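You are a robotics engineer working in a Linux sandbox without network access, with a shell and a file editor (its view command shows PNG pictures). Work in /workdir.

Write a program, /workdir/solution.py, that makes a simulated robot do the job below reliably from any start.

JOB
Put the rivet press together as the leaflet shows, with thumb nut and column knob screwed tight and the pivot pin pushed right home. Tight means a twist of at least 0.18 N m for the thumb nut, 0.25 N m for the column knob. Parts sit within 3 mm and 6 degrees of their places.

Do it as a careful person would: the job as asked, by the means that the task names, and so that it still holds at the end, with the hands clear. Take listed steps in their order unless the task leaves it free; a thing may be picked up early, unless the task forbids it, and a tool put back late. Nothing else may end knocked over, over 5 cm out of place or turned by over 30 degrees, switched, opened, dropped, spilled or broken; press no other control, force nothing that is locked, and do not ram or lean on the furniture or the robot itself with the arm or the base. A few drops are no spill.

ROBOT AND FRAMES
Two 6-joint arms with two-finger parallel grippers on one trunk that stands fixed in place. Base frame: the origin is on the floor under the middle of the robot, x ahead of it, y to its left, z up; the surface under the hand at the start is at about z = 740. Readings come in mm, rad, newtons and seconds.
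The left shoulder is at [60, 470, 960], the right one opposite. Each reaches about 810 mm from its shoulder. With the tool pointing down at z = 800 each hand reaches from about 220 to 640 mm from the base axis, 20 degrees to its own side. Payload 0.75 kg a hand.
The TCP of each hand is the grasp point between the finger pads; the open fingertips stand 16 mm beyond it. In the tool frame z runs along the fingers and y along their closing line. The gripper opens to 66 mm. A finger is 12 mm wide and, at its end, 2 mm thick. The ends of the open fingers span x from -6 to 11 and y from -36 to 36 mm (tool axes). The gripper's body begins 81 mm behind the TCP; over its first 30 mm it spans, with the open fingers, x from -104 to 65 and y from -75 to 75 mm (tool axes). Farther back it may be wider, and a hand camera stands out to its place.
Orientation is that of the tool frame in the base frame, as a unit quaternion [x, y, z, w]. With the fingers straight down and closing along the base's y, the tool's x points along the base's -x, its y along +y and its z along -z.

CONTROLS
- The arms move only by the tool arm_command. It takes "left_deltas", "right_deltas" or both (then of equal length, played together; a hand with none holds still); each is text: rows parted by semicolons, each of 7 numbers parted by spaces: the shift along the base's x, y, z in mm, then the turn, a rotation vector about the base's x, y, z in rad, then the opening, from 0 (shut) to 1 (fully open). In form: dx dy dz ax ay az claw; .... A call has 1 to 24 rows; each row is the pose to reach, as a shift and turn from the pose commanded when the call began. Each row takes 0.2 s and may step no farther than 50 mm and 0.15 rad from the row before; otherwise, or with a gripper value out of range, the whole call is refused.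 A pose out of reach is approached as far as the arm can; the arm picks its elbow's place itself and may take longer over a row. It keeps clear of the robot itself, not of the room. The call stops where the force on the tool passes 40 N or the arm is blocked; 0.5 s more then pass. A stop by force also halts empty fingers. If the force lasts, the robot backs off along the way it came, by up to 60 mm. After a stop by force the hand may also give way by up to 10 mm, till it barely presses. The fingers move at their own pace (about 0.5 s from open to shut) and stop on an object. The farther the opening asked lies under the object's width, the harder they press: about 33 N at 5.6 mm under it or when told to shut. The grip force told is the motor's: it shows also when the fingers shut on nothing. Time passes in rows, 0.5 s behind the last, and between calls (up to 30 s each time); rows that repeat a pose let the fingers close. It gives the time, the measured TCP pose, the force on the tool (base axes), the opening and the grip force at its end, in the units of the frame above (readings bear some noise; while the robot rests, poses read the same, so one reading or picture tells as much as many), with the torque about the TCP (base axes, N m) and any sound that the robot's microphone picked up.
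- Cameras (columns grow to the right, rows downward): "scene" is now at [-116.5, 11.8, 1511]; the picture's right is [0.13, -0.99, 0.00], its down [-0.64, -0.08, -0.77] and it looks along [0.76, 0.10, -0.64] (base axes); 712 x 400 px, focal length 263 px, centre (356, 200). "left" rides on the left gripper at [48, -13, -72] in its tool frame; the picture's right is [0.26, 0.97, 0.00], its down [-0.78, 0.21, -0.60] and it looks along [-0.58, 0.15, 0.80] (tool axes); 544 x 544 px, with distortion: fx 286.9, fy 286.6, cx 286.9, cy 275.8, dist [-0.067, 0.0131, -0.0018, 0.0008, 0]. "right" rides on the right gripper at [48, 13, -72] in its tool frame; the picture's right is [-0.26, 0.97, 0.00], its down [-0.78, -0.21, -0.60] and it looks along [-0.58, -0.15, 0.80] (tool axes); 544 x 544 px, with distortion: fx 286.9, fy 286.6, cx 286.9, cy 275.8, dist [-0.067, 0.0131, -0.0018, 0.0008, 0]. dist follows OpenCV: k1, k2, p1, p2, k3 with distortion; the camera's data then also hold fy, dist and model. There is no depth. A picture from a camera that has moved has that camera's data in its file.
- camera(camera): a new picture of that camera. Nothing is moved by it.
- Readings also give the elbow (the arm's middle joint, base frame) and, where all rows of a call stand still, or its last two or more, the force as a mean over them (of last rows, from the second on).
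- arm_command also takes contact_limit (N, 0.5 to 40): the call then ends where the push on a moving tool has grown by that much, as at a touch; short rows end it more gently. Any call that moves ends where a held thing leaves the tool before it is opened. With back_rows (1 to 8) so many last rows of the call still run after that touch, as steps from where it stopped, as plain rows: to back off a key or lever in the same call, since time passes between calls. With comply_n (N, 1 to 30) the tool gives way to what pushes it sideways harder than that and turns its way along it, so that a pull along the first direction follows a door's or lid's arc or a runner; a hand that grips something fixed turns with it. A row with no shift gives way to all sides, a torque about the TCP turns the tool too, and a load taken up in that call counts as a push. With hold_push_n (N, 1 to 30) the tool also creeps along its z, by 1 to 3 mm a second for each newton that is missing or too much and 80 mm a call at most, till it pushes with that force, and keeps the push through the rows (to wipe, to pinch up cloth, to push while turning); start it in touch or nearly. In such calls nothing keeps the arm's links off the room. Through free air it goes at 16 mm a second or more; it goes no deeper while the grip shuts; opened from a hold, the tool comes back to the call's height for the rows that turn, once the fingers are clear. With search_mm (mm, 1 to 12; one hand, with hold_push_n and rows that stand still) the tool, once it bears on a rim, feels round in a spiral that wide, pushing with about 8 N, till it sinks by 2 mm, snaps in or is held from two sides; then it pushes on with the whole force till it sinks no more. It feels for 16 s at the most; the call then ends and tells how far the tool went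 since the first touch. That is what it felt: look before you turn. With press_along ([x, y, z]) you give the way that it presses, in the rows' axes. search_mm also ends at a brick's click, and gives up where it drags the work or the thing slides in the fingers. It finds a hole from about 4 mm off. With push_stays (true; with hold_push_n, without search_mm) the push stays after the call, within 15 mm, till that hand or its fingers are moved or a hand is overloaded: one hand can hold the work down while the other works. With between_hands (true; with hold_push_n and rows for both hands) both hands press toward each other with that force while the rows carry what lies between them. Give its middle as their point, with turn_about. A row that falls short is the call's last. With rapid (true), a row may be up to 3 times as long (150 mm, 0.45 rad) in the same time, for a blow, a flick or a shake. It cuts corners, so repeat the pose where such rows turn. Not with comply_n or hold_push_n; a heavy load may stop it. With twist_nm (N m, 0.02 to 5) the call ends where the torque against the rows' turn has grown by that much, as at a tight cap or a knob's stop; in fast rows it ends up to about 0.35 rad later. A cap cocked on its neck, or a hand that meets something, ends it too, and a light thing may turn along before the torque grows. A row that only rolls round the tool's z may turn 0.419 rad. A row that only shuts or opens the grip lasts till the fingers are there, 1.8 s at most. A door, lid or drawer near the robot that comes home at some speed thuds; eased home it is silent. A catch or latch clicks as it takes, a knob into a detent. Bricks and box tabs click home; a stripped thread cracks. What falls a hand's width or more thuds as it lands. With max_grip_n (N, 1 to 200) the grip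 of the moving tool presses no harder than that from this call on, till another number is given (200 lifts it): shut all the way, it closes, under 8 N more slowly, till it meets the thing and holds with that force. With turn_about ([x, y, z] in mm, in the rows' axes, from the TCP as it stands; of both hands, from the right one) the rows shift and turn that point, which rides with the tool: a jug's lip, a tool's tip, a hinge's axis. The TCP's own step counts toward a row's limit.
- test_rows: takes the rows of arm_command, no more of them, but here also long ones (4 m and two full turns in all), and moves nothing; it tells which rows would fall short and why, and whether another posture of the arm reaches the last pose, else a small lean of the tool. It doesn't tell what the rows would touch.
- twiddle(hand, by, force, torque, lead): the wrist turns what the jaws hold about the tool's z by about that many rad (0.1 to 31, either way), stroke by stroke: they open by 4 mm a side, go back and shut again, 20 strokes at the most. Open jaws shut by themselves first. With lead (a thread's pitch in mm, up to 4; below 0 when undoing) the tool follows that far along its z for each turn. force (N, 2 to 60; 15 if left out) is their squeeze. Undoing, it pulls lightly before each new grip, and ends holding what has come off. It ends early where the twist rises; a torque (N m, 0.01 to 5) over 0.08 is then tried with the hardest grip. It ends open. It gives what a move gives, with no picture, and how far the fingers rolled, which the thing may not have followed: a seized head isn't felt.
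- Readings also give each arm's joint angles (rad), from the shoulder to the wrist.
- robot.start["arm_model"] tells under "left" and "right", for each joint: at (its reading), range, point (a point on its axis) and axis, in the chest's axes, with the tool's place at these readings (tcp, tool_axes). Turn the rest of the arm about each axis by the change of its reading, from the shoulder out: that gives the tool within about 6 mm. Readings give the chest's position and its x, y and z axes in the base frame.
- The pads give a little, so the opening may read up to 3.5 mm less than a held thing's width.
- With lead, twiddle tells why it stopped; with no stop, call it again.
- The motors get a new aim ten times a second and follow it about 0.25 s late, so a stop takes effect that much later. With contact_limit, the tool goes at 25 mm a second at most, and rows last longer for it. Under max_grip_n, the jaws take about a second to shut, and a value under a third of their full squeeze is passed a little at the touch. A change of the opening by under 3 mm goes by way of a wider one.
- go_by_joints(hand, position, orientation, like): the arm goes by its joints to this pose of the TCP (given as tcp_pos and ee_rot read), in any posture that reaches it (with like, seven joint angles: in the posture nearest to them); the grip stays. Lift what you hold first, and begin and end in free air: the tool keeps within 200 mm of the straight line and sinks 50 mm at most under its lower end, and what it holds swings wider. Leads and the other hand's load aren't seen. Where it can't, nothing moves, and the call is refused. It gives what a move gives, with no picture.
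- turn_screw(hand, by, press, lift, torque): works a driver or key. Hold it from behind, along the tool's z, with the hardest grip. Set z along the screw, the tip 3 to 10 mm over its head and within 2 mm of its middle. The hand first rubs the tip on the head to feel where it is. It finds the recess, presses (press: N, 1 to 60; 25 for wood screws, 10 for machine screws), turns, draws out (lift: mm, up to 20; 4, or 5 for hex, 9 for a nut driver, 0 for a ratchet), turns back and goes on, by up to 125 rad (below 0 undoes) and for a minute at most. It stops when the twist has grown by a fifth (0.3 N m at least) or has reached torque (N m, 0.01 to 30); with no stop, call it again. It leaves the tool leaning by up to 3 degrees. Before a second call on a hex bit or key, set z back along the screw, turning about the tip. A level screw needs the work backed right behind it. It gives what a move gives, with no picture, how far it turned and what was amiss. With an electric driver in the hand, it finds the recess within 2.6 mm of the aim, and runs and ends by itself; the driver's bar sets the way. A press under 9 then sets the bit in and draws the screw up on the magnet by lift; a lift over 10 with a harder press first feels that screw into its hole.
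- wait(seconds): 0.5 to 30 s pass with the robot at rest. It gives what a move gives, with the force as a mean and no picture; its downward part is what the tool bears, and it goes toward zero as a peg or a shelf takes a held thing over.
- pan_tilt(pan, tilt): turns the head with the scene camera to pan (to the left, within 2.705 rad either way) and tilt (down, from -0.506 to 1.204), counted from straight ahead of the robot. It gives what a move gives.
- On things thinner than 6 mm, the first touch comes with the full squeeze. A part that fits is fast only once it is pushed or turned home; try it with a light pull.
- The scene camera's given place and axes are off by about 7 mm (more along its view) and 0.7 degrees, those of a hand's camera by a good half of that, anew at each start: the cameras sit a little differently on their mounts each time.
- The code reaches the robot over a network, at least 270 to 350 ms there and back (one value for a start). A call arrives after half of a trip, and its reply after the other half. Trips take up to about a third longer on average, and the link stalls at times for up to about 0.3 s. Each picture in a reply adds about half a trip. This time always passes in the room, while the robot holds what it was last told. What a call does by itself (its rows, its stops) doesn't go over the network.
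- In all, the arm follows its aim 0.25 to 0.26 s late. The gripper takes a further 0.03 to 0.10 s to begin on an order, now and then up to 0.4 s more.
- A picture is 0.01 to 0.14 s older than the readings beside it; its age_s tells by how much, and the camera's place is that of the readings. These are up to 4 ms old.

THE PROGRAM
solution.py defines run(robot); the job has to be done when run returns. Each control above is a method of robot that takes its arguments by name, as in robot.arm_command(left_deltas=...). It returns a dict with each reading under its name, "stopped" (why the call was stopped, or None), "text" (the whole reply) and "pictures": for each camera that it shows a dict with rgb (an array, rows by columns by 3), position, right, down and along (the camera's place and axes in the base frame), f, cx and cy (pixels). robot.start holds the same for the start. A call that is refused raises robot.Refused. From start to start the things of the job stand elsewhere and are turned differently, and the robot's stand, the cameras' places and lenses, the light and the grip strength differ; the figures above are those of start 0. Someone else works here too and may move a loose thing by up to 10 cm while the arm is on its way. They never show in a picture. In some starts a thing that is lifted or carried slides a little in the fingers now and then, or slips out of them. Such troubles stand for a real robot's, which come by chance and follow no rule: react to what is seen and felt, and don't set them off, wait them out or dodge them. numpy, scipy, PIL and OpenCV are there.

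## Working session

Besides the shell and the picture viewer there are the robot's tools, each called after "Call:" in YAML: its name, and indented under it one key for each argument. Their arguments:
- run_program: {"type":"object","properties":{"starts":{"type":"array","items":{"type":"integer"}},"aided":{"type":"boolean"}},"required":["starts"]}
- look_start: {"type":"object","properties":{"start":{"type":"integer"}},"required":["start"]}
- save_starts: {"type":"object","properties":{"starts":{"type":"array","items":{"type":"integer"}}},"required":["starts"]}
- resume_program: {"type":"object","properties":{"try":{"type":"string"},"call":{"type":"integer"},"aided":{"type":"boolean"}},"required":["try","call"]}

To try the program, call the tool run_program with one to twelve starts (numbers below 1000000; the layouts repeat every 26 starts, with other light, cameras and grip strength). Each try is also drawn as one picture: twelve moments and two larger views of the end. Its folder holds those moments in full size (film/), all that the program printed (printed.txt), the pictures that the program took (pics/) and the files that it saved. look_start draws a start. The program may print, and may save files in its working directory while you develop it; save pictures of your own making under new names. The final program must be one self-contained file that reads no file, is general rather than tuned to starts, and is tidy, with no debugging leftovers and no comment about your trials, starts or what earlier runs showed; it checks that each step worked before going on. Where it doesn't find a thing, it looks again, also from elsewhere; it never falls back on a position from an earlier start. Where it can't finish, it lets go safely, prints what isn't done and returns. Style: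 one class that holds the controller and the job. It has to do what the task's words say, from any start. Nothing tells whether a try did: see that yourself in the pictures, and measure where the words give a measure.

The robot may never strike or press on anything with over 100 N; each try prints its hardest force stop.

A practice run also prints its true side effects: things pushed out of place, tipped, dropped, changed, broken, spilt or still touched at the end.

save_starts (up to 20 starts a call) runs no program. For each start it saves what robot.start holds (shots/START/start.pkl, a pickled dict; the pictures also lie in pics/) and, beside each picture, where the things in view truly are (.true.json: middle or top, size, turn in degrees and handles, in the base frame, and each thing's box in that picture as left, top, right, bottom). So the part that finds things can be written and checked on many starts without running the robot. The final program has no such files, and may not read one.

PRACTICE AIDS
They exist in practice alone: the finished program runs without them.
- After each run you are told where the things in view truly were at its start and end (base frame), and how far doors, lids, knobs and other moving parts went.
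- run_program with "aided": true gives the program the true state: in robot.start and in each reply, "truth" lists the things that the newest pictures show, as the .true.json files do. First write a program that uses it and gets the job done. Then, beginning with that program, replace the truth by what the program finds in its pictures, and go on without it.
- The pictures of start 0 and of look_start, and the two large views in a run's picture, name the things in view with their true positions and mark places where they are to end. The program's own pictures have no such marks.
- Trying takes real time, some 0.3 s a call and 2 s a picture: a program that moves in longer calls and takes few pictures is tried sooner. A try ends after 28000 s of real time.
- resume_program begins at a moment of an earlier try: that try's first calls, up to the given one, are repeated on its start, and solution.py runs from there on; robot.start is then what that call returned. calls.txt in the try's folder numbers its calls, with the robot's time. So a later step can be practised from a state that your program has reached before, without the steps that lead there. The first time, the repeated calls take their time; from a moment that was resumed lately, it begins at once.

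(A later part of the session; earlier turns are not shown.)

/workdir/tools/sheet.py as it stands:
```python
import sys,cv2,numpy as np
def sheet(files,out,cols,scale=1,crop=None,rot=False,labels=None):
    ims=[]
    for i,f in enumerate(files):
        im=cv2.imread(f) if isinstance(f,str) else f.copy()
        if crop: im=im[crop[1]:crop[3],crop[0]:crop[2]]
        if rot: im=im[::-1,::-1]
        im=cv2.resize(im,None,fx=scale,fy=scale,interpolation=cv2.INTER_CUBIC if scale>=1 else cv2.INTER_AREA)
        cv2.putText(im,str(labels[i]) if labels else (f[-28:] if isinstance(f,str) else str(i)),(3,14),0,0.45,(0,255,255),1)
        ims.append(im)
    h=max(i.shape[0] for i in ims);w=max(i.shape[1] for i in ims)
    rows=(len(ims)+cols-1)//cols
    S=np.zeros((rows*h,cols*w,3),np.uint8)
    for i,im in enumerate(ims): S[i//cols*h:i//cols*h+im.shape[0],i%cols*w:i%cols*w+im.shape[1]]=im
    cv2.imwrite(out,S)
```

```bash
cd /workdir && cat src/d_parts.py src/f_state.py
```

```text
from c_arm import *


# ---------------------------------------------------------------- the press

TABLE = 740.0
BOARD = 8.8
PLATFORM = shape(200, box((-200, 190), (-650, 650), (TABLE, 840), "black"))

BODIES = {
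    "foot": shape(5, box((-60, 60), (-90, 90), (2, 24), "teal", 2), box((-11, 11), (44, 66), (24, 116), "steel", 1),
                  post(0, 55, (116, 130), 7.8, "steel", 1), post(0, -50, (24, 40), 32, "teal", 0.3),
                  post(0, -50, (24, 40), 12.4), post(-42, -5, (24, 35), 6, "steel", 1),
                  post(42, -5, (24, 40), 5.8, "steel", 1)),
    "die board": shape(8, box((-125, 125), (-100, 100), (0, BOARD), "board", 0.5),
                       box((35, 65), (-80, -50), (BOARD, 20), "wood"),
                       box((-80, -40), (-69, -56), (BOARD, 17), "wood"),
                       post(50, 0, (BOARD, 17), 5, "wood"), post(50, 60, (BOARD, 17), 7, "wood")),
    "ram board": shape(8, box((-125, 125), (-100, 100), (0, BOARD), "board", 0.5),
                       box((-28, 8), (42, 78), (BOARD, 39), "wood"), post(-10, 0, (BOARD, 17), 14, "wood", 1),
                       box((62.5, 67.5), (59, 82.5), (BOARD, 16.5), "wood"),
                       box((82.5, 87.5), (59, 82.5), (BOARD, 16.5), "wood"),
                       box((68, 82), (18, 32), (BOARD, 17), "wood"), box((2, 14), (-69, -61), (BOARD, 16.5), "wood"),
                       box((-37, -31), (-74, -56), (BOARD, 26), "wood"),
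                       box((-15, -9), (-74, -56), (BOARD, 26), "wood")),
    "leaflet": shape(12, moved(box((0, 3), (-210, 210), (0, 303), "paper"), spun(EY, 30 * DEG))),
    "die": shape(2, post(0, 0, (0, 14), 11.6, "brass", 0.5), post(0, 0, (14, 28), 22, "brass", 0.7)),
    "guide": shape(3, box((-53, 53), (-8, 14), (0, 8), "orange"), box((-22, 22), (-14, -8), (0, 32), "orange", 0.5),
                   post(-42, 3, (0, 8), 7), post(42, 3, (0, 8), 7)),
    "thumb nut": shape(2, post(0, 0, (0, 24), 14, "steel"), post(0, 0, (24, 36), 26.5, "steel")),
    "spacer": shape(3, box((-18, 18), (-18, 18), (0, 64), "steel"), box((-11.4, 11.4), (-11.4, 11.4), (0, 64))),
    "head": shape(4, box((-18, 18), (-73, 73), (0, 32), "teal"), box((-11.4, 11.4), (41.1, 63.9), (0, 32)),
                  box((-16, -7.8), (-31.7, 1.1), (32, 87.3), "teal"), box((7.8, 16), (-31.7, 1.1), (32, 87.3), "teal"),
                  box((-7.8, 7.8), (-31.7, 1.1), (32, 68.3), "teal"), box((-7.8, 7.8), (-28.2, -2.4), (63, 68.3)),
                  post(0, -52.5, (32, 35), 30.7, "teal"), post(0, -52.5, (32, 35), 24.7),
                  post(0, -52.5, (0, 32), 14.6), rod((-16, -15.3, 75.3), (16, -15.3, 75.3), 9)),
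    "knob": shape(2.5, post(0, 0, (0, 14), 29.6, "black"), post(0, 0, (14, 30), 37.3, "black")),
    "spring": shape(2, post(0, 0, (0.5, 26), 21, "steel", 1), post(0, 0, (0.5, 26), 17)),
    "ram": shape(2.5, post(0, 0, (0, 9), 10.5, "brass"), post(0, 0, (9, 78), 13.8, "steel", 0.5),
                 post(0, 0, (78, 90), 24.5, "black", 1)),
    "lever": shape(3, box((-6.9, 6.9), (59, 83), (0, 24), "black"), box((-6.8, 6.8), (14.4, 59), (8.2, 24), "black"),
                   rod((0, 15.4, 20), (0, -25.5, 40), 9.4, "steel"), rod((0, -25, 40), (0, -77.5, 67), 17.8, "red"),
                   rod((-6.9, 71, 12), (6.9, 71, 12), 9)),
    "pin": shape(2, post(0, 0, (0, 38), 7.8, "steel", 1), post(0, 0, (38, 54), 17.4, "brass")),
}

# Turns that leave a part as it is.
UNIQUE = pose()[None]
ROUND = spun(EZ, np.arange(24) * np.pi / 12)


def reversible(turns, height):
    return np.vstack([turns, turns @ pose(height * EZ, turn(EX * np.pi))])


def leaning(*degrees):
    """The upward direction, in its own frame, of a round part whose axis leans that much."""
    return [turn(EY * angle * DEG) @ EZ for angle in degrees]


def part(on, seat, rims, home, pinches, twins, rests, lead=(0, 0, 0), way=EZ, pitch=None, twist=None, mass=0.08,
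         push=3.0, slack=0.0, drop=0.0):
    """A part's seat on another, how far out along `way` its point `lead` meets rims, its pinches and its rests.

    Within `home` of its seat it may be let go, and a grip may be planned that lets it go `drop` over it. A pinch is
    (point, closing axis, width, cost); a rest is the part's own direction that points up. `slack` is how far the
    pictures may mistake its height.
    """
    return Record(on=on, seat=seat, rims=rims, depth=rims[0], home=home, pinches=pinches, twins=twins, rests=rests,
                  lead=lead, way=way, pitch=pitch, twist=twist, mass=mass, push=push, slack=slack, drop=drop)


# The parts in the order of the leaflet.
PARTS = {
    "die": part("foot", pose((0, -50, 26)), [14], 8, [((0, 0, 22.5), EX, 22, 0), ((0, 0, 5), EX, 11.6, 1)], ROUND,
                leaning(0, 90, 180)),
    "guide": part("foot", pose((0, -8, 24)), [16], 3,
                  [((0, -11, 22), EY, 6, 0.8), ((0, -11, 22), EX, 44, 0), ((0, -11, 7), EX, 44, 1.5),
                   ((0, -6, 24), EX, 44, 3), ((0, 6, 4), EZ, 8, 1)],
                  UNIQUE, [EZ, EY, -EY], lead=(42, 3, 0)),
    "thumb nut": part("foot", pose((42, -5, 32)), [8], 3.5, [((0, 0, 30), EX, 26.5, 0), ((0, 0, 12), EX, 14, 1)],
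                      ROUND, leaning(0, 75, 90, 180), pitch=1.0, twist=0.18),
    "spacer": part("foot", pose((0, 55, 24)), [92], 10, [((0, 0, 48), EX, 36, 0), ((0, 0, 34), EX, 36, 0.2)],
                   reversible(ROUND[::6], 64), [EZ, EX], mass=0.15),
    "head": part("foot", pose((0, 2.5, 88)), [28], 6, [((0, -7, 52), EX, 32, 0), ((0, -15.3, 48), EY, 32.8, 1)],
                 UNIQUE, [EZ, EX, -EX], lead=(0, 52.5, 0), mass=0.46),
    "knob": part("foot", pose((0, 55, 121)), [10], 3.5, [((0, 0, 22), EX, 37.3, 0)], ROUND, leaning(0, 75, 90, 180),
                 pitch=1.25, twist=0.25),
    "spring": part("head", pose((0, -52.5, 32)), [3], 4.1, [((0, 0, 17), EX, 21, 0)], reversible(ROUND, 26.5),
                   leaning(0, 90), slack=2.5),
    "ram": part("head", pose((0, -52.5, -19)), [77, 51], 33, [((0, 0, 85), EX, 24.5, 0), ((0, 0, 62), EX, 13.8, 0.5)],
                ROUND, leaning(0, 86, 180), mass=0.13, drop=26.0),
    "lever": part("head", pose((0, -86.3, 63.3)), [24], 3, [((0, 30, 18), EX, 13.6, 0)], UNIQUE, [EZ, EX, -EX],
                  lead=(0, 71, 0)),
    "pin": part("head", pose((-22, -15.3, 75.3), turn(EY * np.pi / 2)), [38], 1.6,
                [((0, 0, 47), EX, 17.4, 0), ((0, 0, 28), EX, 7.8, 2)], ROUND, leaning(90, 83, 180), way=EX, push=7.0),
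}
SPARE = 14.0  # how much wider than a part the fingers are opened around it
RUN_UP = 40.0  # how far the hand stands back before it takes a part


def resting(body, up, yaws=0.0):
    """Poses of a body that rests on z = 0 with its middle over the origin and `up` pointing up."""
    T = pose(axes=aligning(up, EZ))
    return spun(EZ, yaws) @ shifted(T, -np.r_[apply(T, body.middle)[:2], apply(T, body.point)[:, 2].min()])


def grips_of(body, pinches, threaded=False):
    """The tool poses, in a body's frame, in which the hand can come, pinch it and touch it nowhere else.

    A threaded part that is taken from above is held on the wrist's axis.
    """
    rows = []
    for point, axis, width, cost in pinches:
        shut, wide = hand_skin(width)[0], hand_skin(width + SPARE)[0]
        swept = np.vstack([wide - back * EZ for back in np.linspace(0, RUN_UP, 6)])
        ahead = -EY if axis[2] else -EZ
        for side in (1, -1):
            first = np.array([cross(side * axis, ahead), side * axis, ahead]).T
            for pitch in np.arange(-18, 18) * 10 * DEG:
                T = pose(point, first @ turn(EY * pitch)) @ pose(-PAD * (EZ if threaded and not pitch else 1))
                if (body_distance(body, pose(), apply(T, shut), 3).min() > -0.6
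                        and body_distance(body, pose(), apply(T, swept), 5).min() > 3):
                    rows.append((T, width, float(cost), not pitch))
    return Record(**dict(zip(("T", "width", "cost", "axial"), map(np.array, zip(*rows)))))


# ---------------------------------------------------------------- dragging the foot

# Here, and at its mirror image, the whole press is well within one arm's reach and the pin's side faces the right.
WORKPLACE = pose((320, 110, TABLE), turn(EZ * -110 * DEG))
LEFT_TOLL = 2.0  # the workplace on the right is the handier one
BOSS = np.array([0.0, -50.0, 33.5])  # where the foot is gripped
BOSS_PINCHES = [(BOSS, turn(EZ * angle * DEG) @ EY, 32, 0) for angle in range(0, 180, 15)]
TRAIL = 160.0  # how far behind its boss the dragged foot pivots
FOOT_DRAG = 37.0  # N, with all its weight on the table
LONGEST_PULL = 110.0  # the boss creeps out of the fingers, so they take a new grip after that


def on_plan(T):
    """Where a foot has its boss and which way that points, as complex numbers."""
    return complex(*apply(T, BOSS)[:2]), -complex(*unit(T[:2, 1]))


def off_plan(boss, ahead):
    flat = pose(np.stack([boss.real, boss.imag, np.full(np.shape(boss), TABLE)], -1))
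    return flat @ spun(EZ, np.angle(1j * ahead)) @ pose(-BOSS * (1, 1, 0))


def misplacement(boss, ahead):
    """How far the foot is from the nearer workplace; under 1 is near enough."""
    goal, facing = on_plan(WORKPLACE)
    boss, ahead = np.where(np.imag(boss) < 0, np.conj([boss, ahead]), [boss, ahead])
    off = boss - goal - 50 * (ahead - facing)
    return (off.real / 30) ** 2 + (off.imag / 40) ** 2 + (np.angle(ahead / facing) / (30 * DEG)) ** 2


def trailing(boss, ahead, stops):
    """The foot on plan (by leg, step and way) as its boss is led through the stops (by leg and way)."""
    share, bosses, aheads = np.linspace(0, 1, 11)[:, None], [], []
    for stop in stops:
        way = stop - boss + 1e-6
        askew = 2 * np.arctan(np.tan(np.angle(ahead / way) / 2) * np.exp(-share * np.abs(way) / TRAIL))
        bosses.append(boss + share * way)
        aheads.append(np.exp(1j * (np.angle(way) + askew)))
        boss, ahead = stop, aheads[-1][-1]
    return np.array(bosses), np.array(aheads)


def floor_plan(body, T):
    """A function that tells how far points on plan are outside a body."""
    free = np.ones((400, 600), np.uint8)
    cv2.fillConvexPoly(free, cv2.convexHull(np.int32(apply(T, body.skin)[:, 1::-1] / 2 + (300, 0))), 0)
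    distance = 2 * (cv2.distanceTransform(free, cv2.DIST_L2, 5) - cv2.distanceTransform(1 - free, cv2.DIST_L2, 5))
    return lambda points: distance[np.int16(points.real / 2).clip(0, 399), np.int16(points.imag / 2 + 300).clip(0, 599)]
from e_find import *


# ---------------------------------------------------------------- the job

# What a hand's readings may be off by: joint zeros, tool and shoulder places, stray (which changes as the arm
# moves) and the camera's mount.
HAND_DOUBT = np.r_[np.array([1.3, 0.8, 0.9, 4.5, 2.0, 2.5]) * DEG, [3.0, 2.0, 6.0], [2.0] * 3,
                   [0.7] * 3, [0.3 * DEG] * 3, [0.3] * 3, [0.15 * DEG] * 3]
STRAY = np.arange(12, 18)
GRIP_DOUBT = np.array([0.8, 0.8, 0.8, 1.5 * DEG, 3 * DEG, 1.5 * DEG])  # how a part may shift about the pads
# How far off a thing may be where it is first seen: a loose part, a large thing, and that laid flat on the table.
FOUND_DOUBT = np.array([4, 4, 4, 7 * DEG, 7 * DEG, 8 * DEG])
LANDMARK_DOUBT = np.array([12, 12, 10, 3 * DEG, 3 * DEG, 7 * DEG])
FLAT_DOUBT = np.array([12, 12, 0.3, 0.003, 0.003, 4 * DEG])
DRAGGED_DOUBT = np.array([6, 6, 0.3, 0.003, 0.003, 3 * DEG])
SHOVED_DOUBT = np.array([1.2, 1.2, 0.4, 0.4 * DEG, 0.4 * DEG, 2 * DEG])
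SWIVEL_DOUBT = np.array([0.6, 0.6, 1, 1.2 * DEG, 1.2 * DEG, 6 * DEG])  # the head has play on its column
LANDMARKS = ("foot", "die board", "ram board")
SCAN = 2 * np.pi * np.minimum(np.arange(24) / 22, 1)  # phases of one to and fro that ends at rest
PATIENCE = 20  # how many steps in a row may bring no further part onto the press
STRAIGHT = 1.3  # how far the ram may be left to the side of the die
STROKE = 2.7  # how far the wrist rolls either way when screwing


class Setback(Exception):
    """A step that did not work out."""


class RivetPressJob:
    """Drives both arms, keeps track of hands and parts with a Kalman filter, and does the assembly."""

    def __init__(self, robot):
        self.robot = robot
        self.hands = []
        for side, name, nominal in ((1, "left", LEFT_CAMERA), (-1, "right", RIGHT_CAMERA)):
            mount = camera_mount(develop(robot.start["pictures"][name]), nominal, robot.start[name + "_finger_gap"])
            self.hands.append(Record(
                name=name, side=side, shoulder=SHOULDER * (1, side, 1), mount=mount, error=np.zeros(24),
                slots=24 * len(self.hands) + np.arange(24), read=None, aim=None, opening=FULL_GAP, load=None,
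                sag=JOINT_SAG.copy(), friction=JOINT_FRICTION.copy(), going=np.zeros(6), give=np.zeros(6)))
        self.things = {name: Record(name=name, body=body, T=None, holder=None, slots=48 + 6 * i + np.arange(6))
                       for i, (name, body) in enumerate(BODIES.items())}
        self.grips = {name: grips_of(BODIES[name], part.pinches, part.twist) for name, part in PARTS.items()}
        self.grips["foot"] = grips_of(BODIES["foot"], BOSS_PINCHES)
        self.begun, self.mounted, self.squeeze, self.sweeps = [], [], 25.0, cycle(SWEEPS)
        self.cov = np.diag(np.r_[HAND_DOUBT, HAND_DOUBT, np.ones(6 * len(BODIES))] ** 2)
        self.note(robot.start)

    # ------------------------------------------------------------ where hands and things are

    def other(self, hand):
        return self.hands[hand is self.hands[0]]

    def note(self, reply):
        """Takes in the readings of a reply."""
        for hand in self.hands:
            read = pose(reply[hand.name + "_tcp_pos"], Rotation.from_quat(reply[hand.name + "_ee_rot"]).as_matrix())
            if hand.read is not None:
                moved = difference(read, hand.read)
                kept = np.exp(-max(norm(moved[:3]) + 150 * norm(moved[3:]) - 0.6, 0) / 200)
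                stray = hand.slots[STRAY]
                hand.error[STRAY] *= kept
                self.cov[stray] *= kept
                self.cov[:, stray] *= kept
                self.cov[stray, stray] += (1 - kept ** 2) * HAND_DOUBT[STRAY] ** 2
            hand.read, hand.q = read, joint_angles(hand.shoulder, read)
            hand.gap = reply[hand.name + "_finger_gap"]
            hand.force = np.array(reply.get(hand.name + "_mean force", reply[hand.name + "_ft_force"]))
            hand.twist = -float(read[:3, 2] @ reply[hand.name + "_torque"])
        self.readings = reply
        return reply

    def tool(self, hand, q=None, error=None):
        """Where the tool truly is at the given joint readings (by default the present ones)."""
        q, error = hand.q if q is None else q, hand.error if error is None else error
        return nudged(links(hand.shoulder + error[9:12], q + error[:6]).tool @ pose(error[6:9]), error[STRAY])

    def camera(self, hand, error=None):
        error = hand.error if error is None else error
        return self.tool(hand, error=error) @ nudged(hand.mount, error[18:])

    def posture(self, hand, T):
        """The joint readings at which the tool truly is at T (one pose or a stack)."""
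        stray = hand.error[STRAY]
        T = pose(T[..., :3, 3] - stray[:3], turn(-stray[3:]) @ T[..., :3, :3]) @ pose(-hand.error[6:9])
        return joint_angles(hand.shoulder + hand.error[9:12], T) - hand.error[:6]

    def place(self, thing):
        """A thing's pose in the base frame; that of a held thing is kept in the tool frame."""
        return self.tool(thing.holder) @ thing.T if thing.holder else thing.T

    def believe(self, thing, T, cov, holder=None):
        """Starts afresh with a thing at the base frame pose T."""
        back = inverse(self.tool(holder)) if holder else np.eye(4)
        axes = np.kron(np.eye(2), back[:3, :3])
        thing.T, thing.holder = back @ T, holder
        self.cov[thing.slots] = self.cov[:, thing.slots] = 0
        self.cov[np.ix_(thing.slots, thing.slots)] = axes @ cov @ axes.T

    def forget(self, thing):
        for name in [thing.name] + self.mounted * (thing.name == "foot"):
            self.things[name].T = self.things[name].holder = None
        if thing.name in self.mounted:
            self.mounted.remove(thing.name)

    def unsettle(self, thing, times):
        """Allows for a thing having shifted with all that is on it; if it is held, about the pads."""
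        group = [thing] + [self.things[name] for name in self.mounted if thing.name in ("foot", PARTS[name].on)]
        if thing.holder:
            centre, doubt = PAD, GRIP_DOUBT
        elif thing.name not in PARTS:
            centre, doubt = thing.T[:3, 3], FLAT_DOUBT / 10
        elif thing.name not in self.mounted:
            centre, doubt = apply(thing.T, thing.body.middle), SHOVED_DOUBT
        elif thing.name == "head":
            centre, doubt = apply(thing.T, PARTS["head"].lead), SWIVEL_DOUBT
        else:
            centre, doubt = apply(thing.T, thing.body.middle), FOUND_DOUBT / 4
        spread = np.zeros((len(self.cov), 6))
        for member in (member for member in group if member.T is not None):
            spread[member.slots] = times * lever_arm(member.T[:3, 3] - centre) * doubt
        self.cov += spread @ spread.T

    def standing(self, *without):
        """(body, pose) of each thing whose place is known."""
        return [(t.body, self.place(t)) for t in self.things.values()
                if t.T is not None and not any(t is w for w in without)]

    def sensitivity(self, hand, frame):
        """How frame(hand, error=...) is nudged by each entry of the filter's state."""
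        J, T = np.zeros((6, len(self.cov))), frame(hand)
        for slot, step in zip(hand.slots, 1e-4 * np.eye(24)):
            J[:, slot] = difference(frame(hand, error=hand.error + step), T) / 1e-4
        return J

    def correct(self, change):
        for hand in self.hands:
            hand.error += change[hand.slots]
        for thing in self.things.values():
            if thing.T is not None:
                thing.T = nudged(thing.T, change[thing.slots])

    def snap(self, hand):
        """A new picture from a hand's camera."""
        view = develop(self.robot.camera(camera=hand.name)["pictures"][hand.name])
        view.hand, view.T, view.readings, view.fits = hand, self.camera(hand), self.readings, {}
        mask_fingers(view, self.tool(hand), hand.gap)
        return view

    def measure(self, view, thing):
        """Corrects hands and things by what the picture shows of one thing; tells whether it was seen."""
        hand, mate = view.hand, self.other(view.hand)
        for last in (False, True):
            view.T, T = self.camera(hand), self.place(thing)
            view.screens = hand_solids(self.tool(mate), mate.gap)
            H = -lever_arm(T[:3, 3] - view.T[:3, 3]) @ self.sensitivity(hand, self.camera)
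            if thing.holder:
                tool = self.tool(thing.holder)
                H += lever_arm(T[:3, 3] - tool[:3, 3]) @ self.sensitivity(thing.holder, self.tool)
            H[:, thing.slots] = np.kron(np.eye(2), tool[:3, :3] if thing.holder else np.eye(3))
            doubt = H @ self.cov @ H.T
            fit = view.fits[thing.name] = fit_pose([view], thing.body, T, doubt, self.standing(thing))
            if fit is None or fit.surprise > 6 or min(fit.match - 0.2, fit.share) < (0.15 if fit.doubt < 6 else 0.3):
                return False
            gain = self.cov @ H.T @ np.linalg.inv(doubt)
            self.correct(gain @ fit.step)
            if last or norm(fit.step[:3]) < 8:
                self.cov -= gain @ (doubt - fit.cov) @ gain.T
                self.cov = (self.cov + self.cov.T) / 2
                view.T = self.camera(hand)
                return True

    def look(self, hand):
        return self.study(self.snap(hand))

    def sighted(self, hand, thing):
        """A new picture that shows a thing, which is sought ever farther from where it should be."""
        view = self.look(hand)
        for times in (2, 5, 10):
            if thing.name in view.seen:
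                break
            self.unsettle(thing, times)
            if self.measure(view, thing):
                view.seen.add(thing.name)
        if thing.name not in view.seen:
            if not thing.holder:
                self.forget(thing)
            raise Setback("the " + thing.name + " is not where it should be")
        return view

    def study(self, view):
        """Measures every known thing in a picture, the largest first."""
        sizes, view.T = {}, self.camera(view.hand)
        for thing in self.things.values():
            if thing.T is not None and thing.name != "leaflet":
                T = self.place(thing)
                distance = norm(apply(T, thing.body.middle) - view.T[:3, 3])
                share = in_sight(view, *project(view, apply(T, thing.body.point))).mean()
                if share > 0.15 and distance < 450:
                    sizes[thing.name] = share * thing.body.radius / distance
        view.seen = {name for name in sorted(sizes, key=sizes.get, reverse=True)
                     if self.measure(view, self.things[name])}
        view.maps = {}
        return view
```

```bash
cd /workdir && cat src/h_view.py src/l_drag.py && cat tools/build.py
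```

```text
class RivetPressJob:
    # ------------------------------------------------------------ choosing where to look from

    def sighting(self, hand, target, heading, dip, distance, roll=0.0):
        """Tool poses from which the camera sees the target just clear of the fingertips."""
        heading, dip, distance, roll = np.broadcast_arrays(heading, dip, distance, roll)
        ray = spun(EZ, heading) @ spun(EY, dip)
        camera = ray @ spun(EX, roll) @ spun(EY, -0.12) @ pose(axes=np.array([EY, EZ, EX]).T)
        return shifted(camera, target - distance[..., None] * ray[..., :3, 0]) @ inverse(hand.mount)

    def viewpoints(self, hand, points, cost, obstacles, others, screens=()):
        """Tool poses that show most of the points, by rising cost(heading, dip, distance)."""
        grid = [a.ravel() for a in np.meshgrid(np.arange(-180, 180, 12) * DEG, np.array([8, 18, 30, 44, 60, 75]) * DEG,
                                               [115, 140, 170, 210, 260, 320], [-0.5, -0.25, 0, 0.25, 0.5])]
        poses = self.sighting(hand, points.mean(0), *grid)
        costs = strain(self.posture(hand, poses)) + cost(*grid[:3]) + 0.5 * grid[3] ** 2
        queue = [(costs[i], i, False) for i in np.argsort(costs) if np.isfinite(costs[i])]
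        shown = {}
        while queue:
            price, i, checked = heapq.heappop(queue)
            if not checked:
                if i // 5 not in shown:
                    shown[i // 5] = in_the_open((poses[i] @ hand.mount)[:3, 3], points, others, screens).mean()
                heapq.heappush(queue, (price + 4 * (1 - shown[i // 5]), i, True))
            elif self.room(hand, poses[i], FULL_GAP, obstacles) >= 16:
                yield poses[i]

    def go_to_first(self, hand, poses):
        """Travels to the first of a few poses to which there is a way."""
        for T in islice(poses, 6):
            if self.route(hand, self.posture(hand, T)):
                return self.travel(hand, T)
        raise Setback("there is no way to a place to look from")

    def nearer_hand(self, thing):
        return self.hands[int(self.seat(thing)[1, 3] < 0)]

    def seek_at_seat(self, least):
        """Looks for the first lost part on its way into its seat, where it may have slipped from the fingers."""
        if not set(self.missing()[:1]) & set(self.begun):
            return
        thing = self.things[self.missing()[0]]
        hand, body, part = self.nearer_hand(thing), thing.body, PARTS[thing.name]
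        places = shifted(self.seat(thing), np.outer(np.arange(-part.drop, part.depth + 3, 5), self.way_out(thing)))
        points = apply(places[len(places) // 2], body.point[::len(body.point) // 40 + 1])
        self.go_to_first(hand, self.viewpoints(hand, points, lambda heading, dip, distance: dip + distance / 150,
                                               self.obstacles(hand), self.standing()))
        view, doubt = self.look(hand), np.diag((FOUND_DOUBT / 2) ** 2)
        fits = [fit_pose([view], body, T, doubt, self.standing()) for T in places]
        fits = [fit for fit in fits if fit and fit.share > least / 2 and fit.match > least]
        if fits:
            self.believe(thing, max(fits, key=lambda fit: fit.match + fit.share).T, doubt)
        self.go_home(hand)

    # ------------------------------------------------------------ surveying the table

    def offers(self, views, volume, name, places, turns, tipped):
        """Fits of a thing to the pictures at the places where its paints show, each with its merit."""
        body, others, loose = BODIES[name], self.standing(), name in PARTS
        doubt, count = (FOUND_DOUBT, 4) if loose else (LANDMARK_DOUBT, 1) if name in LANDMARKS else (FLAT_DOUBT, 4)
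        probe = probes(body)
        for poses in likely_poses(volume, body, probe, rests_of(name, tipped), 7 if loose else 1, places, turns):
            T = max(poses, key=lambda T: paint_score(volume, probe, T) - 0.04 * air_under(body, T, others))
            spread = lever_arm(T[:3, 3] - apply(T, body.middle)) * doubt
            fit = fit_pose(telling_views(views, body, T, others, count), body, T, spread @ spread.T, others)
            if fit and apply(fit.T, body.point)[:, 2].min() > TABLE - (6 if loose else 60):
                paint = paint_score(volume, probe, fit.T if loose else T)
                fit.name, fit.merit = name, fit.match * min(fit.share / 0.6, 1) + paint / 4
                yield fit

    def identify(self, views, names, rounds):
        """Finds those of the named things whose place is not known, the surest first, in ever wider searches."""
        offers = []
        for least, *breadth in rounds:
            names = [name for name in names if self.things[name].T is None]
            volume = paint_volume(views, self.standing()) if names else None
            offers += [fit for name in names for fit in self.offers(views, volume, name, *breadth)
                       if fit.merit > least - 0.1]
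            for fit in sorted(offers, key=lambda fit: -fit.merit):
                thing = self.things[fit.name]
                if thing.T is None and fit.merit > least and all(
                        max(overlap(thing.body, fit.T, body, T), overlap(body, T, thing.body, fit.T)) < 0.15
                        for body, T in self.standing(self.things["die board"], self.things["ram board"])):
                    self.believe(thing, fit.T, 4 * fit.cov)
            self.debug = offers

    def calibrate(self, views):
        """Works out anew, from all pictures of a survey, what the hands' readings are off by.

        Loose things that the pictures do not bear out are forgotten.
        """
        readings = self.readings
        self.cov = np.diag(np.r_[HAND_DOUBT, HAND_DOUBT, np.ones(6 * len(BODIES))] ** 2)
        for thing in self.things.values():
            if thing.T is not None and thing.name in PARTS:
                self.believe(thing, thing.T, np.diag((FOUND_DOUBT / 2) ** 2))
            elif thing.T is not None:
                flat = pose((*thing.T[:2, 3], TABLE), aligning(thing.T[:3, 2], EZ) @ thing.T[:3, :3])
                self.believe(thing, flat, np.diag(FLAT_DOUBT ** 2))
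        bias = np.zeros(len(self.cov))
        for hand in self.hands:
            hand.error[STRAY] = 0
            bias[hand.slots] = hand.error / HAND_DOUBT ** 2
        for _ in range(2):
            for view in views:
                self.note(view.readings)
                self.study(view)
            self.note(readings)
            self.correct(-self.cov @ bias)
            bias[:] = 0
        self.cov *= 2
        for name in set(self.things) - {"leaflet", *self.mounted}:
            shown = [name in view.seen for view in views if view.fits.get(name) and view.fits[name].share > 0.5]
            if sum(shown) <= 0.4 * len(shown) and (shown or name in PARTS):
                self.forget(self.things[name])

    def sweep(self, shift):
        """Pictures of the whole table from both hands."""
        views = []
        for hand in self.hands:
            self.go_home(self.other(hand))
            for x, y, z, yaw, pitch in np.add(SURVEY, shift):
                with suppress(Setback):
                    axes = turn(EZ * hand.side * yaw * DEG) @ turn(EY * pitch * DEG) @ DOWN
                    self.travel(hand, pose((x, hand.side * y, z), axes))
                    views.append(self.snap(hand))
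            self.go_home(hand)
            hand.table_tint = table_tint([view for view in views if view.hand is hand])
        return views

    def survey(self):
        """Checks where all things are and finds those that are not there, looking again from elsewhere if need be."""
        for shift in islice(self.sweeps, 3):
            views = self.sweep(shift)
            for _ in range(2):
                lost = set(LANDMARKS) & set(self.missing())
                self.identify(views, LANDMARKS, [(0.6, 3, 2, False)])
                for thing in (self.things[name] for name in self.mounted):
                    if thing.T is None and self.things["foot"].T is not None:
                        self.believe(thing, self.seat(thing), np.eye(6))
                self.calibrate(views)
                if not lost and not set(LANDMARKS) & set(self.missing()):
                    break
            self.identify(views, ["leaflet"], [(0.4, 3, 2, False)])
            self.identify(views, PARTS, ROUNDS)
            self.seek_at_seat(0.5)
            if not self.missing():
                return
        raise Setback("not to be found: " + ", ".join(self.missing()))

    def missing(self):
        return [name for name in (*LANDMARKS, *PARTS) if self.things[name].T is None]
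class RivetPressJob:
    # ------------------------------------------------------------ bringing the foot within reach

    def drag_forces(self, along):
        """The lift (N) that the grip can bear, and the pull that then moves the foot at this cosine to its axis."""
        lift = 0.36 * self.squeeze
        return lift, (FOOT_DRAG - lift) * (0.7 + 0.3 * np.abs(along))

    def drag_toil(self, bosses, aheads):
        """What each leg of each way costs either hand, for its length, the load on the waist and the reach."""
        way = bosses[:, -1:] - bosses[:, :1] + 1e-6
        along = np.cos(np.angle(aheads / way))
        toil = []
        for hand in self.hands:
            arm = bosses - complex(*hand.shoulder[:2])
            waist = self.drag_forces(along)[1] * np.abs((arm / way * np.abs(way)).imag) / 1000
            stretch = (np.abs(arm) - 580).clip(0) / 60
            rate = 1 + (waist - 8.5).clip(0) ** 2 / 2 + stretch ** 2 + stretch ** 4 + along.clip(max=0) ** 2
            toil.append((rate * np.abs(way) / 100 + np.minimum(np.abs(way) / 50, 0.3)).mean(1))
        return np.array(toil)

    def drag_way(self, hint):
        """Legs (hand, poses) that bring the foot to a workplace, and the parts that are in their way.

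        The stops of the boss are bred from straight ways and from `hint`, the legs that were planned before.
        """
        foot, random = self.things["foot"], np.random.default_rng(0)
        start, goal = on_plan(foot.T), on_plan(WORKPLACE)[0]
        corners = np.array([40 + 60j, 40 - 60j, -140 - 60j, -140 + 60j, 40 + 60j])
        rim = np.interp(np.arange(24) / 6, range(5), corners)
        plans = {t.name: floor_plan(t.body, t.T) for t in self.things.values() if t.T is not None and t is not foot}
        plans["platform"] = floor_plan(PLATFORM, pose())
        first = {name: plan(start[0] + start[1] * rim).min() for name, plan in plans.items()}
        stops = [np.linspace(a, b, 5)[1:] for b in (goal, goal.conjugate()) for a in (start[0], b)]
        stops = np.array(stops + [[on_plan(leg[-1])[0] for _, leg in hint]] * bool(hint)).T
        for spread in 130 * 0.68 ** np.arange(11):
            noise = random.normal(size=(4, 2500, 2)) @ (1, 1j) * np.minimum([[200], [200], [200], [20]], spread)
            stops = np.hstack([stops, stops[:, random.integers(stops.shape[1], size=2500)] + noise])
            bosses, aheads = trailing(*start, stops)
            toil = self.drag_toil(bosses, aheads)
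            cost = toil.min(0).sum(0) + 7 * misplacement(bosses[-1, -1], aheads[-1, -1]) ** 1.5
            cost += LEFT_TOLL * (bosses[-1, -1].imag > 0)
            outline = (bosses[:, 1:, :, None] + aheads[:, 1:, :, None] * rim).astype(np.complex64)
            blocked = {}
            for name in (name for name in plans if first[name] < 330):
                lack = (min(16, first[name] - 2) - plans[name](outline).min(3)).clip(0)
                if name in PARTS:
                    blocked[name] = (lack.max((0, 1)) > 4) | (first[name] < 1)
                    cost += (3 + 5 * PARTS[name].mass) * (lack.max((0, 1)) / 4).clip(max=1)
                else:
                    cost += lack.max((0, 1)) / 2 + lack.sum((0, 1)) / 10
            order = np.argsort(cost)[:int(spread) // 2 + 5]
            stops, best = stops[:, order], order[0]
        legs = [(self.hands[k], off_plan(boss, ahead))
                for k, boss, ahead in zip(toil[..., best].argmin(0), bosses[..., best], aheads[..., best])]
        self.debug = cost[best], toil[..., best].min(0)
        return legs, [self.things[name] for name in blocked if blocked[name][best]]

    def next_pull(self, legs):
        """The hand, its grip on the boss and the foot's poses for as much of the way as one grip is good for.

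        The jaws close along the pull, since the round boss would slip out of them sideways.
        """
        grips, foot = self.grips["foot"], self.things["foot"]
        boss, ahead = on_plan(foot.T)
        hand, leg = next((leg for leg in legs if abs(on_plan(leg[1][-1])[0] - boss) > 18), legs[-1])
        way = on_plan(leg[-1])[0] - boss
        way /= np.ceil(abs(way) * (1 + 0.5 * abs(np.sin(np.angle(way / ahead)))) / LONGEST_PULL)
        poses = off_plan(*(steps[0, :, 0] for steps in trailing(boss, ahead, np.array([[boss + way]]))))
        tools = poses @ grips.T[:, None]
        tools = np.concatenate([tools[:, :1] @ pose(-RUN_UP * EZ), tools], 1)
        across = np.abs(tools[:, 1:, :2, 1] @ (way.imag, -way.real)).max(1) / abs(way)
        obstacles = Record(bodies=self.standing(foot) + [(PLATFORM, pose())], arms=[])
        costs = np.array([strain(self.posture(option, tools)).max(1) + 3 * (option is not hand)
                          for option in self.hands]) + 8 * across ** 2 + tools[:, 1, 2, 2] + grips.cost
        for k, i in zip(*np.unravel_index(np.argsort(costs, axis=None), costs.shape)):
            if np.isfinite(costs[k, i]) and all(self.room(self.hands[k], T, 32 + SPARE, obstacles, enough=6) > 4
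                                                for T in tools[i, [0, 1, 6, -1]]):
                return self.hands[k], grips.T[i], poses
        raise Setback("the foot cannot be gripped")

    def drag(self, hand, grip, poses):
        """Takes some of the foot's weight off its front and slides it through the poses."""
        foot, way = self.things["foot"], apply(poses[-1], BOSS) - apply(poses[0], BOSS)
        self.go_home(self.other(hand))
        self.take_hold(hand, foot, grip, 32)
        poses = foot.T @ inverse(poses[0]) @ poses
        path = self.posture(hand, poses @ inverse(foot.T) @ self.tool(hand))
        lift, pull = self.drag_forces(poses[5, :3, 1] @ unit(way))
        self.follow(hand, [*path, path[-1]], lift * EZ + pull * unit(way), free=False)
        self.relax(hand)
        reached = apply(self.tool(hand), PAD) - (hand.gap < 28) * pull * unit(way)
        self.set_gap(hand, 32 + SPARE)
        self.believe(foot, poses[cdist(apply(poses, BOSS), [reached]).argmin()], np.diag(DRAGGED_DOUBT ** 2))
        self.slide(hand, shifted(self.tool(hand) @ pose(-RUN_UP * EZ), 10 * EZ), 8)
        self.sighted(hand, foot)

    def bring_foot(self):
        """Drags the foot to a workplace, after putting aside the parts that are in its way."""
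        legs = []
        for _ in range(40):
            if misplacement(*on_plan(self.things["foot"].T)) < 1:
                return
            legs, crowd = self.drag_way(legs)
            swept = [(BODIES["foot"], T) for _, leg in legs for T in leg[::2]]
            leaning_on_it = [thing for thing in crowd if not self.set_aside(thing, swept)]
            self.drag(*self.next_pull(legs))
            if leaning_on_it or misplacement(*on_plan(self.things["foot"].T)) < 1:
                self.survey()
        raise Setback("the foot does not come to a workplace")
import glob,re,os,sys
out=''
for f in sorted(glob.glob('/workdir/src/*.py')):
    s=open(f).read()
    s=re.sub(r'\Afrom \w_\w+ import \*\n','',s)
    s=re.sub(r'\Aclass RivetPressJob:\n','\n',s)
    out+=s
os.makedirs('/workdir/build',exist_ok=True)
open('/workdir/build/job.py','w').write(out)
compile(out,'job.py','exec')
if 'final' in sys.argv: open('/workdir/solution.py','w').write(out)
print(out.count('\n'),'lines')
```

```bash
cd /workdir && cat tools/dev.py
```

```text
import sys,os,time,pickle,traceback,re,json,glob
os.environ.setdefault('OMP_NUM_THREADS','1')
sys.path[:0]=['/workdir/build','/workdir/tools']
from job import *
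import job
from sheet import sheet
cv2.setNumThreads(1)
np.set_printoptions(precision=1,suppress=True,linewidth=200)
NAMES={'press foot':'foot','brass die':'die','edge guide':'guide','column spacer':'spacer','press head':'head','return spring':'spring','press ram':'ram','press lever':'lever','pivot pin':'pin','thumb nut':'thumb nut','column knob':'knob','ram board':'ram board','die board':'die board'}
def alltruth(s):
    T={}
    for f in glob.glob(f'/workdir/shots/{s%26}/pics/*.true.json'):
        for t in json.load(open(f))['things']:
            if t['name'] in NAMES: T[NAMES[t['name']]]=t
    return T
def truepose(n,T):
    t=T[n];b=BODIES[n]
    if n=='pin': return pose(t['centre'],turn(EZ*T.get('ram board',T['lever'])['yaw']*DEG)@turn(EY*np.pi/2))@pose((0,0,-27))
    if t['tilt']: return None
    return pose((*t['centre'][:2],749 if n=='lever' else t['foot_top_z'][0]),turn(EZ*t['yaw']*DEG))
def d6(d): return '[%.1f %.1f %.1f | %.1f %.1f %.1f]'%tuple(np.r_[d[:3],d[3:]/DEG])
def overlay(v,things,scale=2,centre=None,half=None,col=(0,255,0)):
    im=cv2.resize(v.rgb[:,:,::-1],None,fx=scale,fy=scale,interpolation=cv2.INTER_CUBIC);things=list(things)
    for k,(body,T) in enumerate(things):
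        e=visible_edges(v,body,T,things[:k]+things[k+1:]);uv,z=project(v,apply(T,e.points))
        for u in ((uv+.5)*scale-.5).round().astype(int): im[u[1]:u[1]+1+(scale>2.9),u[0]:u[0]+1+(scale>2.9)]=col
    if centre is not None:
        u=np.clip(project(v,np.array(centre,float))[0],half,544-half);im=im[int((u[1]-half)*scale):int((u[1]+half)*scale),int((u[0]-half)*scale):int((u[0]+half)*scale)]
    return im[::-1,::-1].copy() if v.rgb.shape[0]==544 else im
class Rec:
    def __init__(s,robot):
        s.robot=robot;s.start=robot.start;s.Refused=robot.Refused;s.f=open('log.pkl','wb');s.n=0;s.truth={};s.last=robot.start;s.put('start',{},robot.start)
    def put(s,n,k,r):
        pickle.dump((n,k,{a:b for a,b in r.items() if a!='pictures'}),s.f);s.f.flush()
        if 'sound' in r.get('text','').lower() or 'click' in r.get('text',''): print(s.n,head(r),file=open('sounds.txt','a'))
        for t in r.get('truth',[]):
            if t['name'] in NAMES: s.truth[NAMES[t['name']]]=t
        if 'time' in r: s.last=r
    def __getattr__(s,n):
        def f(**k):
            r=getattr(s.robot,n)(**k);s.n+=1;s.put(n,k,r);return r
        return f
def load(d):
    out=[];f=open(d+'/log.pkl','rb')
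    while True:
        try: out.append(pickle.load(f))
        except EOFError: return out
def startno(): return int(re.search(r'start(\d+)',os.getcwd()).group(1))
def loadview(path):
    d=pickle.load(open(path,'rb'))
    if d['pic']['rgb'].ndim<3: d['pic']['rgb']=cv2.imdecode(d['pic']['rgb'],1)
    v=develop(d['pic']);v.T=d['T'];v.screens=d['screens'];v.d=d
    if d['tool'] is not None: mask_fingers(v,d['tool'],d['gap'])
    return v
class Dev(RivetPressJob):
    def __init__(s,robot):
        s.out=open('out.txt','w');s.t0=time.time();os.makedirs('views',exist_ok=True)
        super().__init__(Rec(robot))
    def log(s,*a): print('%4d %5.0f'%(s.robot.n,s.robot.last['time']),*a,file=s.out,flush=True)
    def snap(s,hand):
        cam=s.robot.camera
        def spy(**k):
            r=cam(**k);s.pic=r['pictures'][k['camera']];return r
        s.robot.camera=spy
        try: v=super().snap(hand)
        finally: del s.robot.camera
        v.n=s.robot.n;v.pic=dict(s.pic,rgb=cv2.imencode('.jpg',s.pic['rgb'],[1,95,cv2.IMWRITE_JPEG_SAMPLING_FACTOR,cv2.IMWRITE_JPEG_SAMPLING_FACTOR_444])[1]);v.before=s.tool(hand);s.keep(v);return v
    def keep(s,v,late=False):
        h=v.hand
        if late:
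            d=pickle.load(open('views/%04d.pkl'%v.n,'rb'));d['tool']=v.T@inverse(d['T'])@d['tool'];d['T']=v.T;d['things']={n:t.T for n,t in s.things.items() if t.T is not None};return pickle.dump(d,open('views/%04d.pkl'%v.n,'wb'))
        pickle.dump(dict(pic=v.pic,T=v.T,screens=v.screens,tool=v.T@inverse(nudged(h.mount,h.error[18:])),gap=h.gap,hand=h.name,q=h.q,things={n:s.place(t) for n,t in s.things.items() if t.T is not None},fits=v.fits),open('views/%04d.pkl'%v.n,'wb'))
    def look(s,hand,*a,**k):
        v=super().look(hand,*a,**k);s.keep(v)
        s.log('look',hand.name[0],d6(difference(s.tool(hand),v.before)),' '.join('%s%s:%.2f/%.1f'%('' if n in v.seen else '!',n.replace(' ','')[:6],f.match,f.surprise) for n,f in v.fits.items() if f))
        return v
    def command(s,hand,aims,**k):
        r=super().command(hand,aims,**k)
        if r: s.log('STOP',r)
        return r
    def take_over(s,h): s.log('take over',h.name);super().take_over(h)
    def seed(s,noise=0):
        T=alltruth(startno());r=np.random.default_rng(0)
        for n in T:
            P=truepose(n,T)
            if P is not None:
                sig=np.array([1+noise,1+noise,.3,.003,.003,.02])
                if n in('pin','lever'): sig=np.array([1+noise,1+noise,1,.02,.02,.02])
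                s.believe(s.things[n],P,np.diag(sig**2))
    def checkpoint(s,tag):
        pickle.dump({k:v for k,v in s.__dict__.items() if k not in('robot','out','pic','grips','debug','readings','sweeps')},open('cp_%s.pkl'%tag,'wb'));s.log('CHECKPOINT',tag,'call',s.robot.n+getattr(s,'base',0))
    @classmethod
    def restore(cls,robot,path,base):
        s=cls.__new__(cls);s.__dict__.update(pickle.load(open(path,'rb')));s.out=open('out.txt','w');os.makedirs('views',exist_ok=True);s.robot=Rec(robot);s.base=base;s.sweeps=cycle(SWEEPS);s.begun=getattr(s,'begun',list(s.mounted));s.squeeze=getattr(s,'squeeze',25.);s.t0=time.time();s.sb=0
        for n,t in s.things.items(): t.body=BODIES[n]
        for h in s.hands: h.give=getattr(h,'give',np.zeros(6))
        s.grips={name: grips_of(BODIES[name], part.pinches, part.twist) for name, part in PARTS.items()};s.grips['foot']=grips_of(BODIES['foot'],BOSS_PINCHES)
        was=[h.read for h in s.hands]
        if 'left_tcp_pos' in robot.start:
            s.note(robot.start)
            for h,T in zip(s.hands,was):
                d=difference(h.read,T)
                if norm(d[:3])>5 or norm(d[3:])>.03: s.log('REPLAY DIFFERS',h.name,d6(d));s.take_over(h)
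        return s
def oddpose(n,T):
    """rough pose of a tilted thing from its truth (offline planning tests only)"""
    t=T[n];b=BODIES[n]
    if t['tilt']<30: return pose((*t['centre'][:2],t['foot_top_z'][0]+4),turn(EZ*t['yaw']*DEG))
    up={'guide':EY,'head':EX,'spacer':EX}.get(n,leaning(t['tilt'])[0])
    if n=='head' and t['tilt']<70: return pose((*t['centre'][:2],740),turn(EZ*t['yaw']*DEG))
    return shifted(resting(b,up,t['yaw']*DEG),(*t['centre'][:2],max(t['foot_top_z'][0],740)))
class Fake:
    def __init__(s,n): s.start=pickle.load(open(f'/workdir/shots/{n%26}/start.pkl','rb'))
def offline(n,cls=RivetPressJob):
    j=cls(Fake(n));T=alltruth(n)
    for k in T:
        P=truepose(k,T);j.believe(j.things[k],oddpose(k,T) if P is None else P,np.eye(6)*1e-4)
    return j
def legtext(l):
    T=l.stop.T@l.turn@l.grip
    return '%s w%.0f ->(%.0f,%.0f) up%.0f tilt%.0f'%(l.hand.name[0],l.width,*l.stop.T[:2,3],angle_between(l.stop.T[:3,2],EZ)/DEG,angle_between(T[:3,2],-EZ)/DEG)
def fit(j,th,leg,tag):
    h,m,r=j.misfit(th,leg);j.log('   ',tag,'h %.1f'%h,'miss',m,'turn',r/DEG,'F',th.holder.force if th.holder else '','gap',th.holder.gap if th.holder else '')
def head(r): return ' | '.join(l for l in r['text'].split('\n') if not re.match(r'(left_|right_|chest|head pan|time)',l))
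class Lock:
    def __enter__(s):
        import fcntl
        while True:
            for k in range(2):
                s.f=open('/tmp/lock%d'%k,'w')
                try: fcntl.flock(s.f,fcntl.LOCK_EX|fcntl.LOCK_NB);return
                except OSError: s.f.close()
            s.f=open('/tmp/lock%d'%(os.getpid()%2),'w');fcntl.flock(s.f,fcntl.LOCK_EX);return
    def __exit__(s,*a): s.f.close()
def trim():
    import ctypes,gc;gc.collect();ctypes.CDLL('libc.so.6').malloc_trim(0)
class Loud(Dev):
    stop_after=None
    def tr(s,n):
        t=s.robot.truth.get(n);return t and '%s z%s y%s t%s'%(t['centre'][:2],t['foot_top_z'],t['yaw'],t['tilt'])
    def timed(s,tag,f,*a):
        t=time.process_time()
        try: return f(*a)
        finally:
            if time.process_time()-t>3: s.log('cpu',tag,'%.0fs'%(time.process_time()-t))
    def report(s,e): s.log('SETBACK',e,'@',[f.name for f in traceback.extract_tb(e.__traceback__) if 'job.py' in f.filename][1:]);s.checkpoint('sb%d'%s.robot.n);s.sb+=1
    sb=0;max_sb=4;limit=4500
    def note(s,r):
        if hasattr(s,'t0') and (time.time()-s.t0>s.limit or s.sb>=s.max_sb or os.path.exists('/tmp/STOP')): s.log('LIMIT');s.sb=0;s.limit=1e9;raise SystemExit
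        if 'Stopped' in r.get('text','') or r.get('stopped') or not getattr(s,'skip',0): s.tw=min((-float(Rotation.from_quat(r[h+'_ee_rot']).as_matrix()[:,2]@r[h+'_torque']) for h in('left','right')),key=lambda v:-abs(v))
        s.skip=bool(r.get('stopped'))
        return super().note(r)
    def identify(s,views,names,rounds):
        with Lock():
            was=s.missing();s.timed('identify',super().identify,views,names,rounds)
            if names is PARTS or len(names)==1:
                for v in views: v.maps={}
                trim()
            if names is PARTS:
                s.log('FOUND',' '.join('%s:%s'%(k[:5],'NONE' if s.things[k].T is None else '%.0f'%norm(apply(s.things[k].T,BODIES[k].middle)-s.robot.truth[k]['centre']) if k in s.robot.truth else '?') for k in was));s.debug=None
                for v in views: s.keep(v,True)
            for v in views: v.maps={}
            trim()
    def survey(s):
        s.log('SURVEY',s.missing());super().survey();trim();s.checkpoint('survey%d'%s.robot.n)
    def drag_way(s,hint):
        legs,crowd=s.timed('way',super().drag_way,hint);s.log('WAY from',np.round(on_plan(s.things['foot'].T)[0]),'cost %.1f'%s.debug[0],[h.name[0]+'(%.0f,%.0f,%.0f)'%(*apply(l[-1],BOSS)[:2],np.arctan2(l[-1][1,0],l[-1][0,0])/DEG) for h,l in legs],[t.name for t in crowd]);return legs,crowd
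    def drag(s,h,grip,poses):
        s.log('DRAG',h.name,apply(poses[0],BOSS)[:2],apply(poses[-1],BOSS)[:2],'tilt %.0f'%(angle_between(grip[:3,2],-EZ)/DEG));super().drag(h,grip,poses)
        T=s.things['foot'].T;s.log('DRAGGED off',d6(difference(T,poses[-1])),'squeeze',s.squeeze,'mis %.2f'%misplacement(*on_plan(T)),s.tr('foot'))
    def follow(s,h,path,push=np.zeros(3),**k):
        r=super().follow(h,path,push,**k)
        if norm(push)>14: s.log('  pulled',push,'F',h.force,'lag',d6(difference(s.tool(h),s.tool(h,path[-1]))),'gap',h.gap)
        return r
    def plan(s,th):
        legs=s.timed('plan',super().plan,th);s.log('PLAN',th.name,'%.1f'%legs[0].cost,[legtext(l) for l in legs]);return legs
    def plan_aside(s,th,res): l=s.timed('aside',super().plan_aside,th,res);s.log('ASIDE',th.name,l and '%.1f'%l.cost,l and legtext(l));return l
    def route(s,*a): return s.timed('route',super().route,*a)
    def review(s,h,leg,*a):
        b=s.misfit(h.load,leg);r=super().review(h,leg,*a);t=s.robot.truth.get(h.load.name);fit(s,h.load,leg,'(%.1f %s) true %s'%(b[0],b[1],t and (t['foot_top_z'][0],t['tilt'])));return r
    def refit(s,views,th):
        T=s.place(th);super().refit(views,th);d=difference(s.place(th),T)
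        if norm(d)>1e-6: s.log('REFIT',th.name,d6(d))
    def insert(s,h,leg): s.leg=leg;s.checkpoint(h.load.name.replace(' ',''));s.log('q',h.q);super().insert(h,leg)
    def catch_thread(s,h,leg): r=super().catch_thread(h,leg);s.log('thread',r);return r
    def seated(s,th):
        r=super().seated(th)
        if s.standoff(th,25)<120: s.log('SEATED' if r else 'NOT SEATED',th.name,d6(difference(th.T,s.seat(th))),s.tr(th.name))
        return r
    def install(s,th):
        super().install(th)
        if th.name in s.mounted:
            s.checkpoint(th.name.replace(' ','')+'_done')
            if th.name==s.stop_after: raise SystemExit
    def unload(s,h): s.log('UNLOAD',h.load.name,'%.1f'%(angle_between(h.load.T[:3,2],-EZ)/DEG));super().unload(h)
    def seek_at_seat(s,least):
        if not set(s.missing()[:1])&set(s.begun): return
        th=s.things[s.missing()[0]];super().seek_at_seat(least);s.log('SEEK',th.name,th.T is not None and '%.1f'%s.standoff(th,20),s.tr(th.name))
    def roll(s,h,*a,**k):
        r=super().roll(h,*a,**k)
        if k: s.log('  roll',k,'twist %.2f gap %.1f q6 %.2f'%(s.tw,h.gap,h.q[5]))
        return r
    def enter(s,h,leg,rim): r=super().enter(h,leg,rim);s.log('enter',rim,r);return r
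    def feed(s,h,leg):
        r=super().feed(h,leg);s.log('feed',r);th=h.load
        if r and th.name=='pin' and s.pin_test:
            w=s.way_out(th);s.checkpoint('pin_in')
            for tag,d,f in(('pull',3,3),('back',-4,-7),('push',-1,-10),('push',-1,-13),('pull',3,3),('back',-4,-7)):
                s.bear(h,shifted(s.tool(h),d*w) if d>0 else s.station(h,leg,0),f*w);s.log('PINTEST',tag,f,head(s.readings),s.tr('pin'),s.tr('head'));s.review(h,leg)
        return r
    pin_test=False
    def true_swivel(s):
        tr=s.robot.truth
        if not tr: return ''
        f=tr['foot'];R=turn(EZ*f['yaw']*DEG)
        return ' '.join('%s %s'%(k[:5],(R.T@(np.array(tr[k]['centre'])-f['centre']))[:2]) for k in('head','ram','lever','pin'))+' knob y%s'%tr['knob']['yaw'] if tr else ''
    def swivel(s):
        r=super().swivel()
        if r!=getattr(s,'sw',None): s.log('swivel %.1f'%r,s.true_swivel(),'F',s.hands[0].force);s.sw=r
        return r
    def swing(s,h,leg): super().swing(h,leg);fit(s,h.load,leg,'swung')
    def rub(s,h,leg,*a): fit(s,h.load,leg,'pre-rub');super().rub(h,leg,*a);fit(s,h.load,leg,'rubbed')
    def stroke(s,h,th,*a):
        r=super().stroke(h,th,*a);s.log('stroke',a[:2],r,'q6 %.1f h %.1f'%(h.q[5],th.T[2,3]-s.seat(th)[2,3]),'off',s.offs,'true',s.robot.truth[th.name]['foot_top_z'][0] if th.name in s.robot.truth else '');return r
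    def centre_on(s,h,th):
        f=lambda:apply(s.tool(h),np.r_[-h.error[6:8],PAD[2]])-apply(th.T,PARTS[th.name].pinches[0][0])
        a=f();n=s.robot.n;super().centre_on(h,th);s.offs='%s %d %s'%(a,s.robot.n-n,f())
    def watch(s,h,*a): s.timed('watch',super().watch,h,*a);m=s.other(h);s.log('watch from',s.camera(m)[:3,3]-a[0].mean(0))
    def pick(s,th,leg):
        s.leg=leg;s.log('PICK',th.name,legtext(leg),s.tr(th.name));super().pick(th,leg);s.log('gap',leg.hand.gap,'inhand',d6(difference(leg.grip@th.T,pose())),'F',leg.hand.force)
    def put_down(s,h,T):
        th=h.load;super().put_down(h,T);s.log('PUT',th.name,d6(difference(th.T,T)),s.tr(th.name))
    def go(s):
        try: s.assemble()
        except SystemExit: pass
        except Exception: s.log(traceback.format_exc())
        s.log('END',s.mounted,'cpu %.0f real %.0f'%(time.process_time(),time.time()-s.t0))
def cold(path,cls=RivetPressJob):
    s=cls.__new__(cls);s.__dict__.update(pickle.load(open(glob.glob('/workdir/runs/'+path)[0],'rb')))
    for n,t in s.things.items(): t.body=BODIES[n]
    s.grips={name: grips_of(BODIES[name], part.pinches, part.twist) for name, part in PARTS.items()};s.grips['foot']=grips_of(BODIES['foot'],BOSS_PINCHES);s.sweeps=cycle(SWEEPS);s.begun=getattr(s,'begun',list(s.mounted));s.squeeze=getattr(s,'squeeze',25.)
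    return s
```

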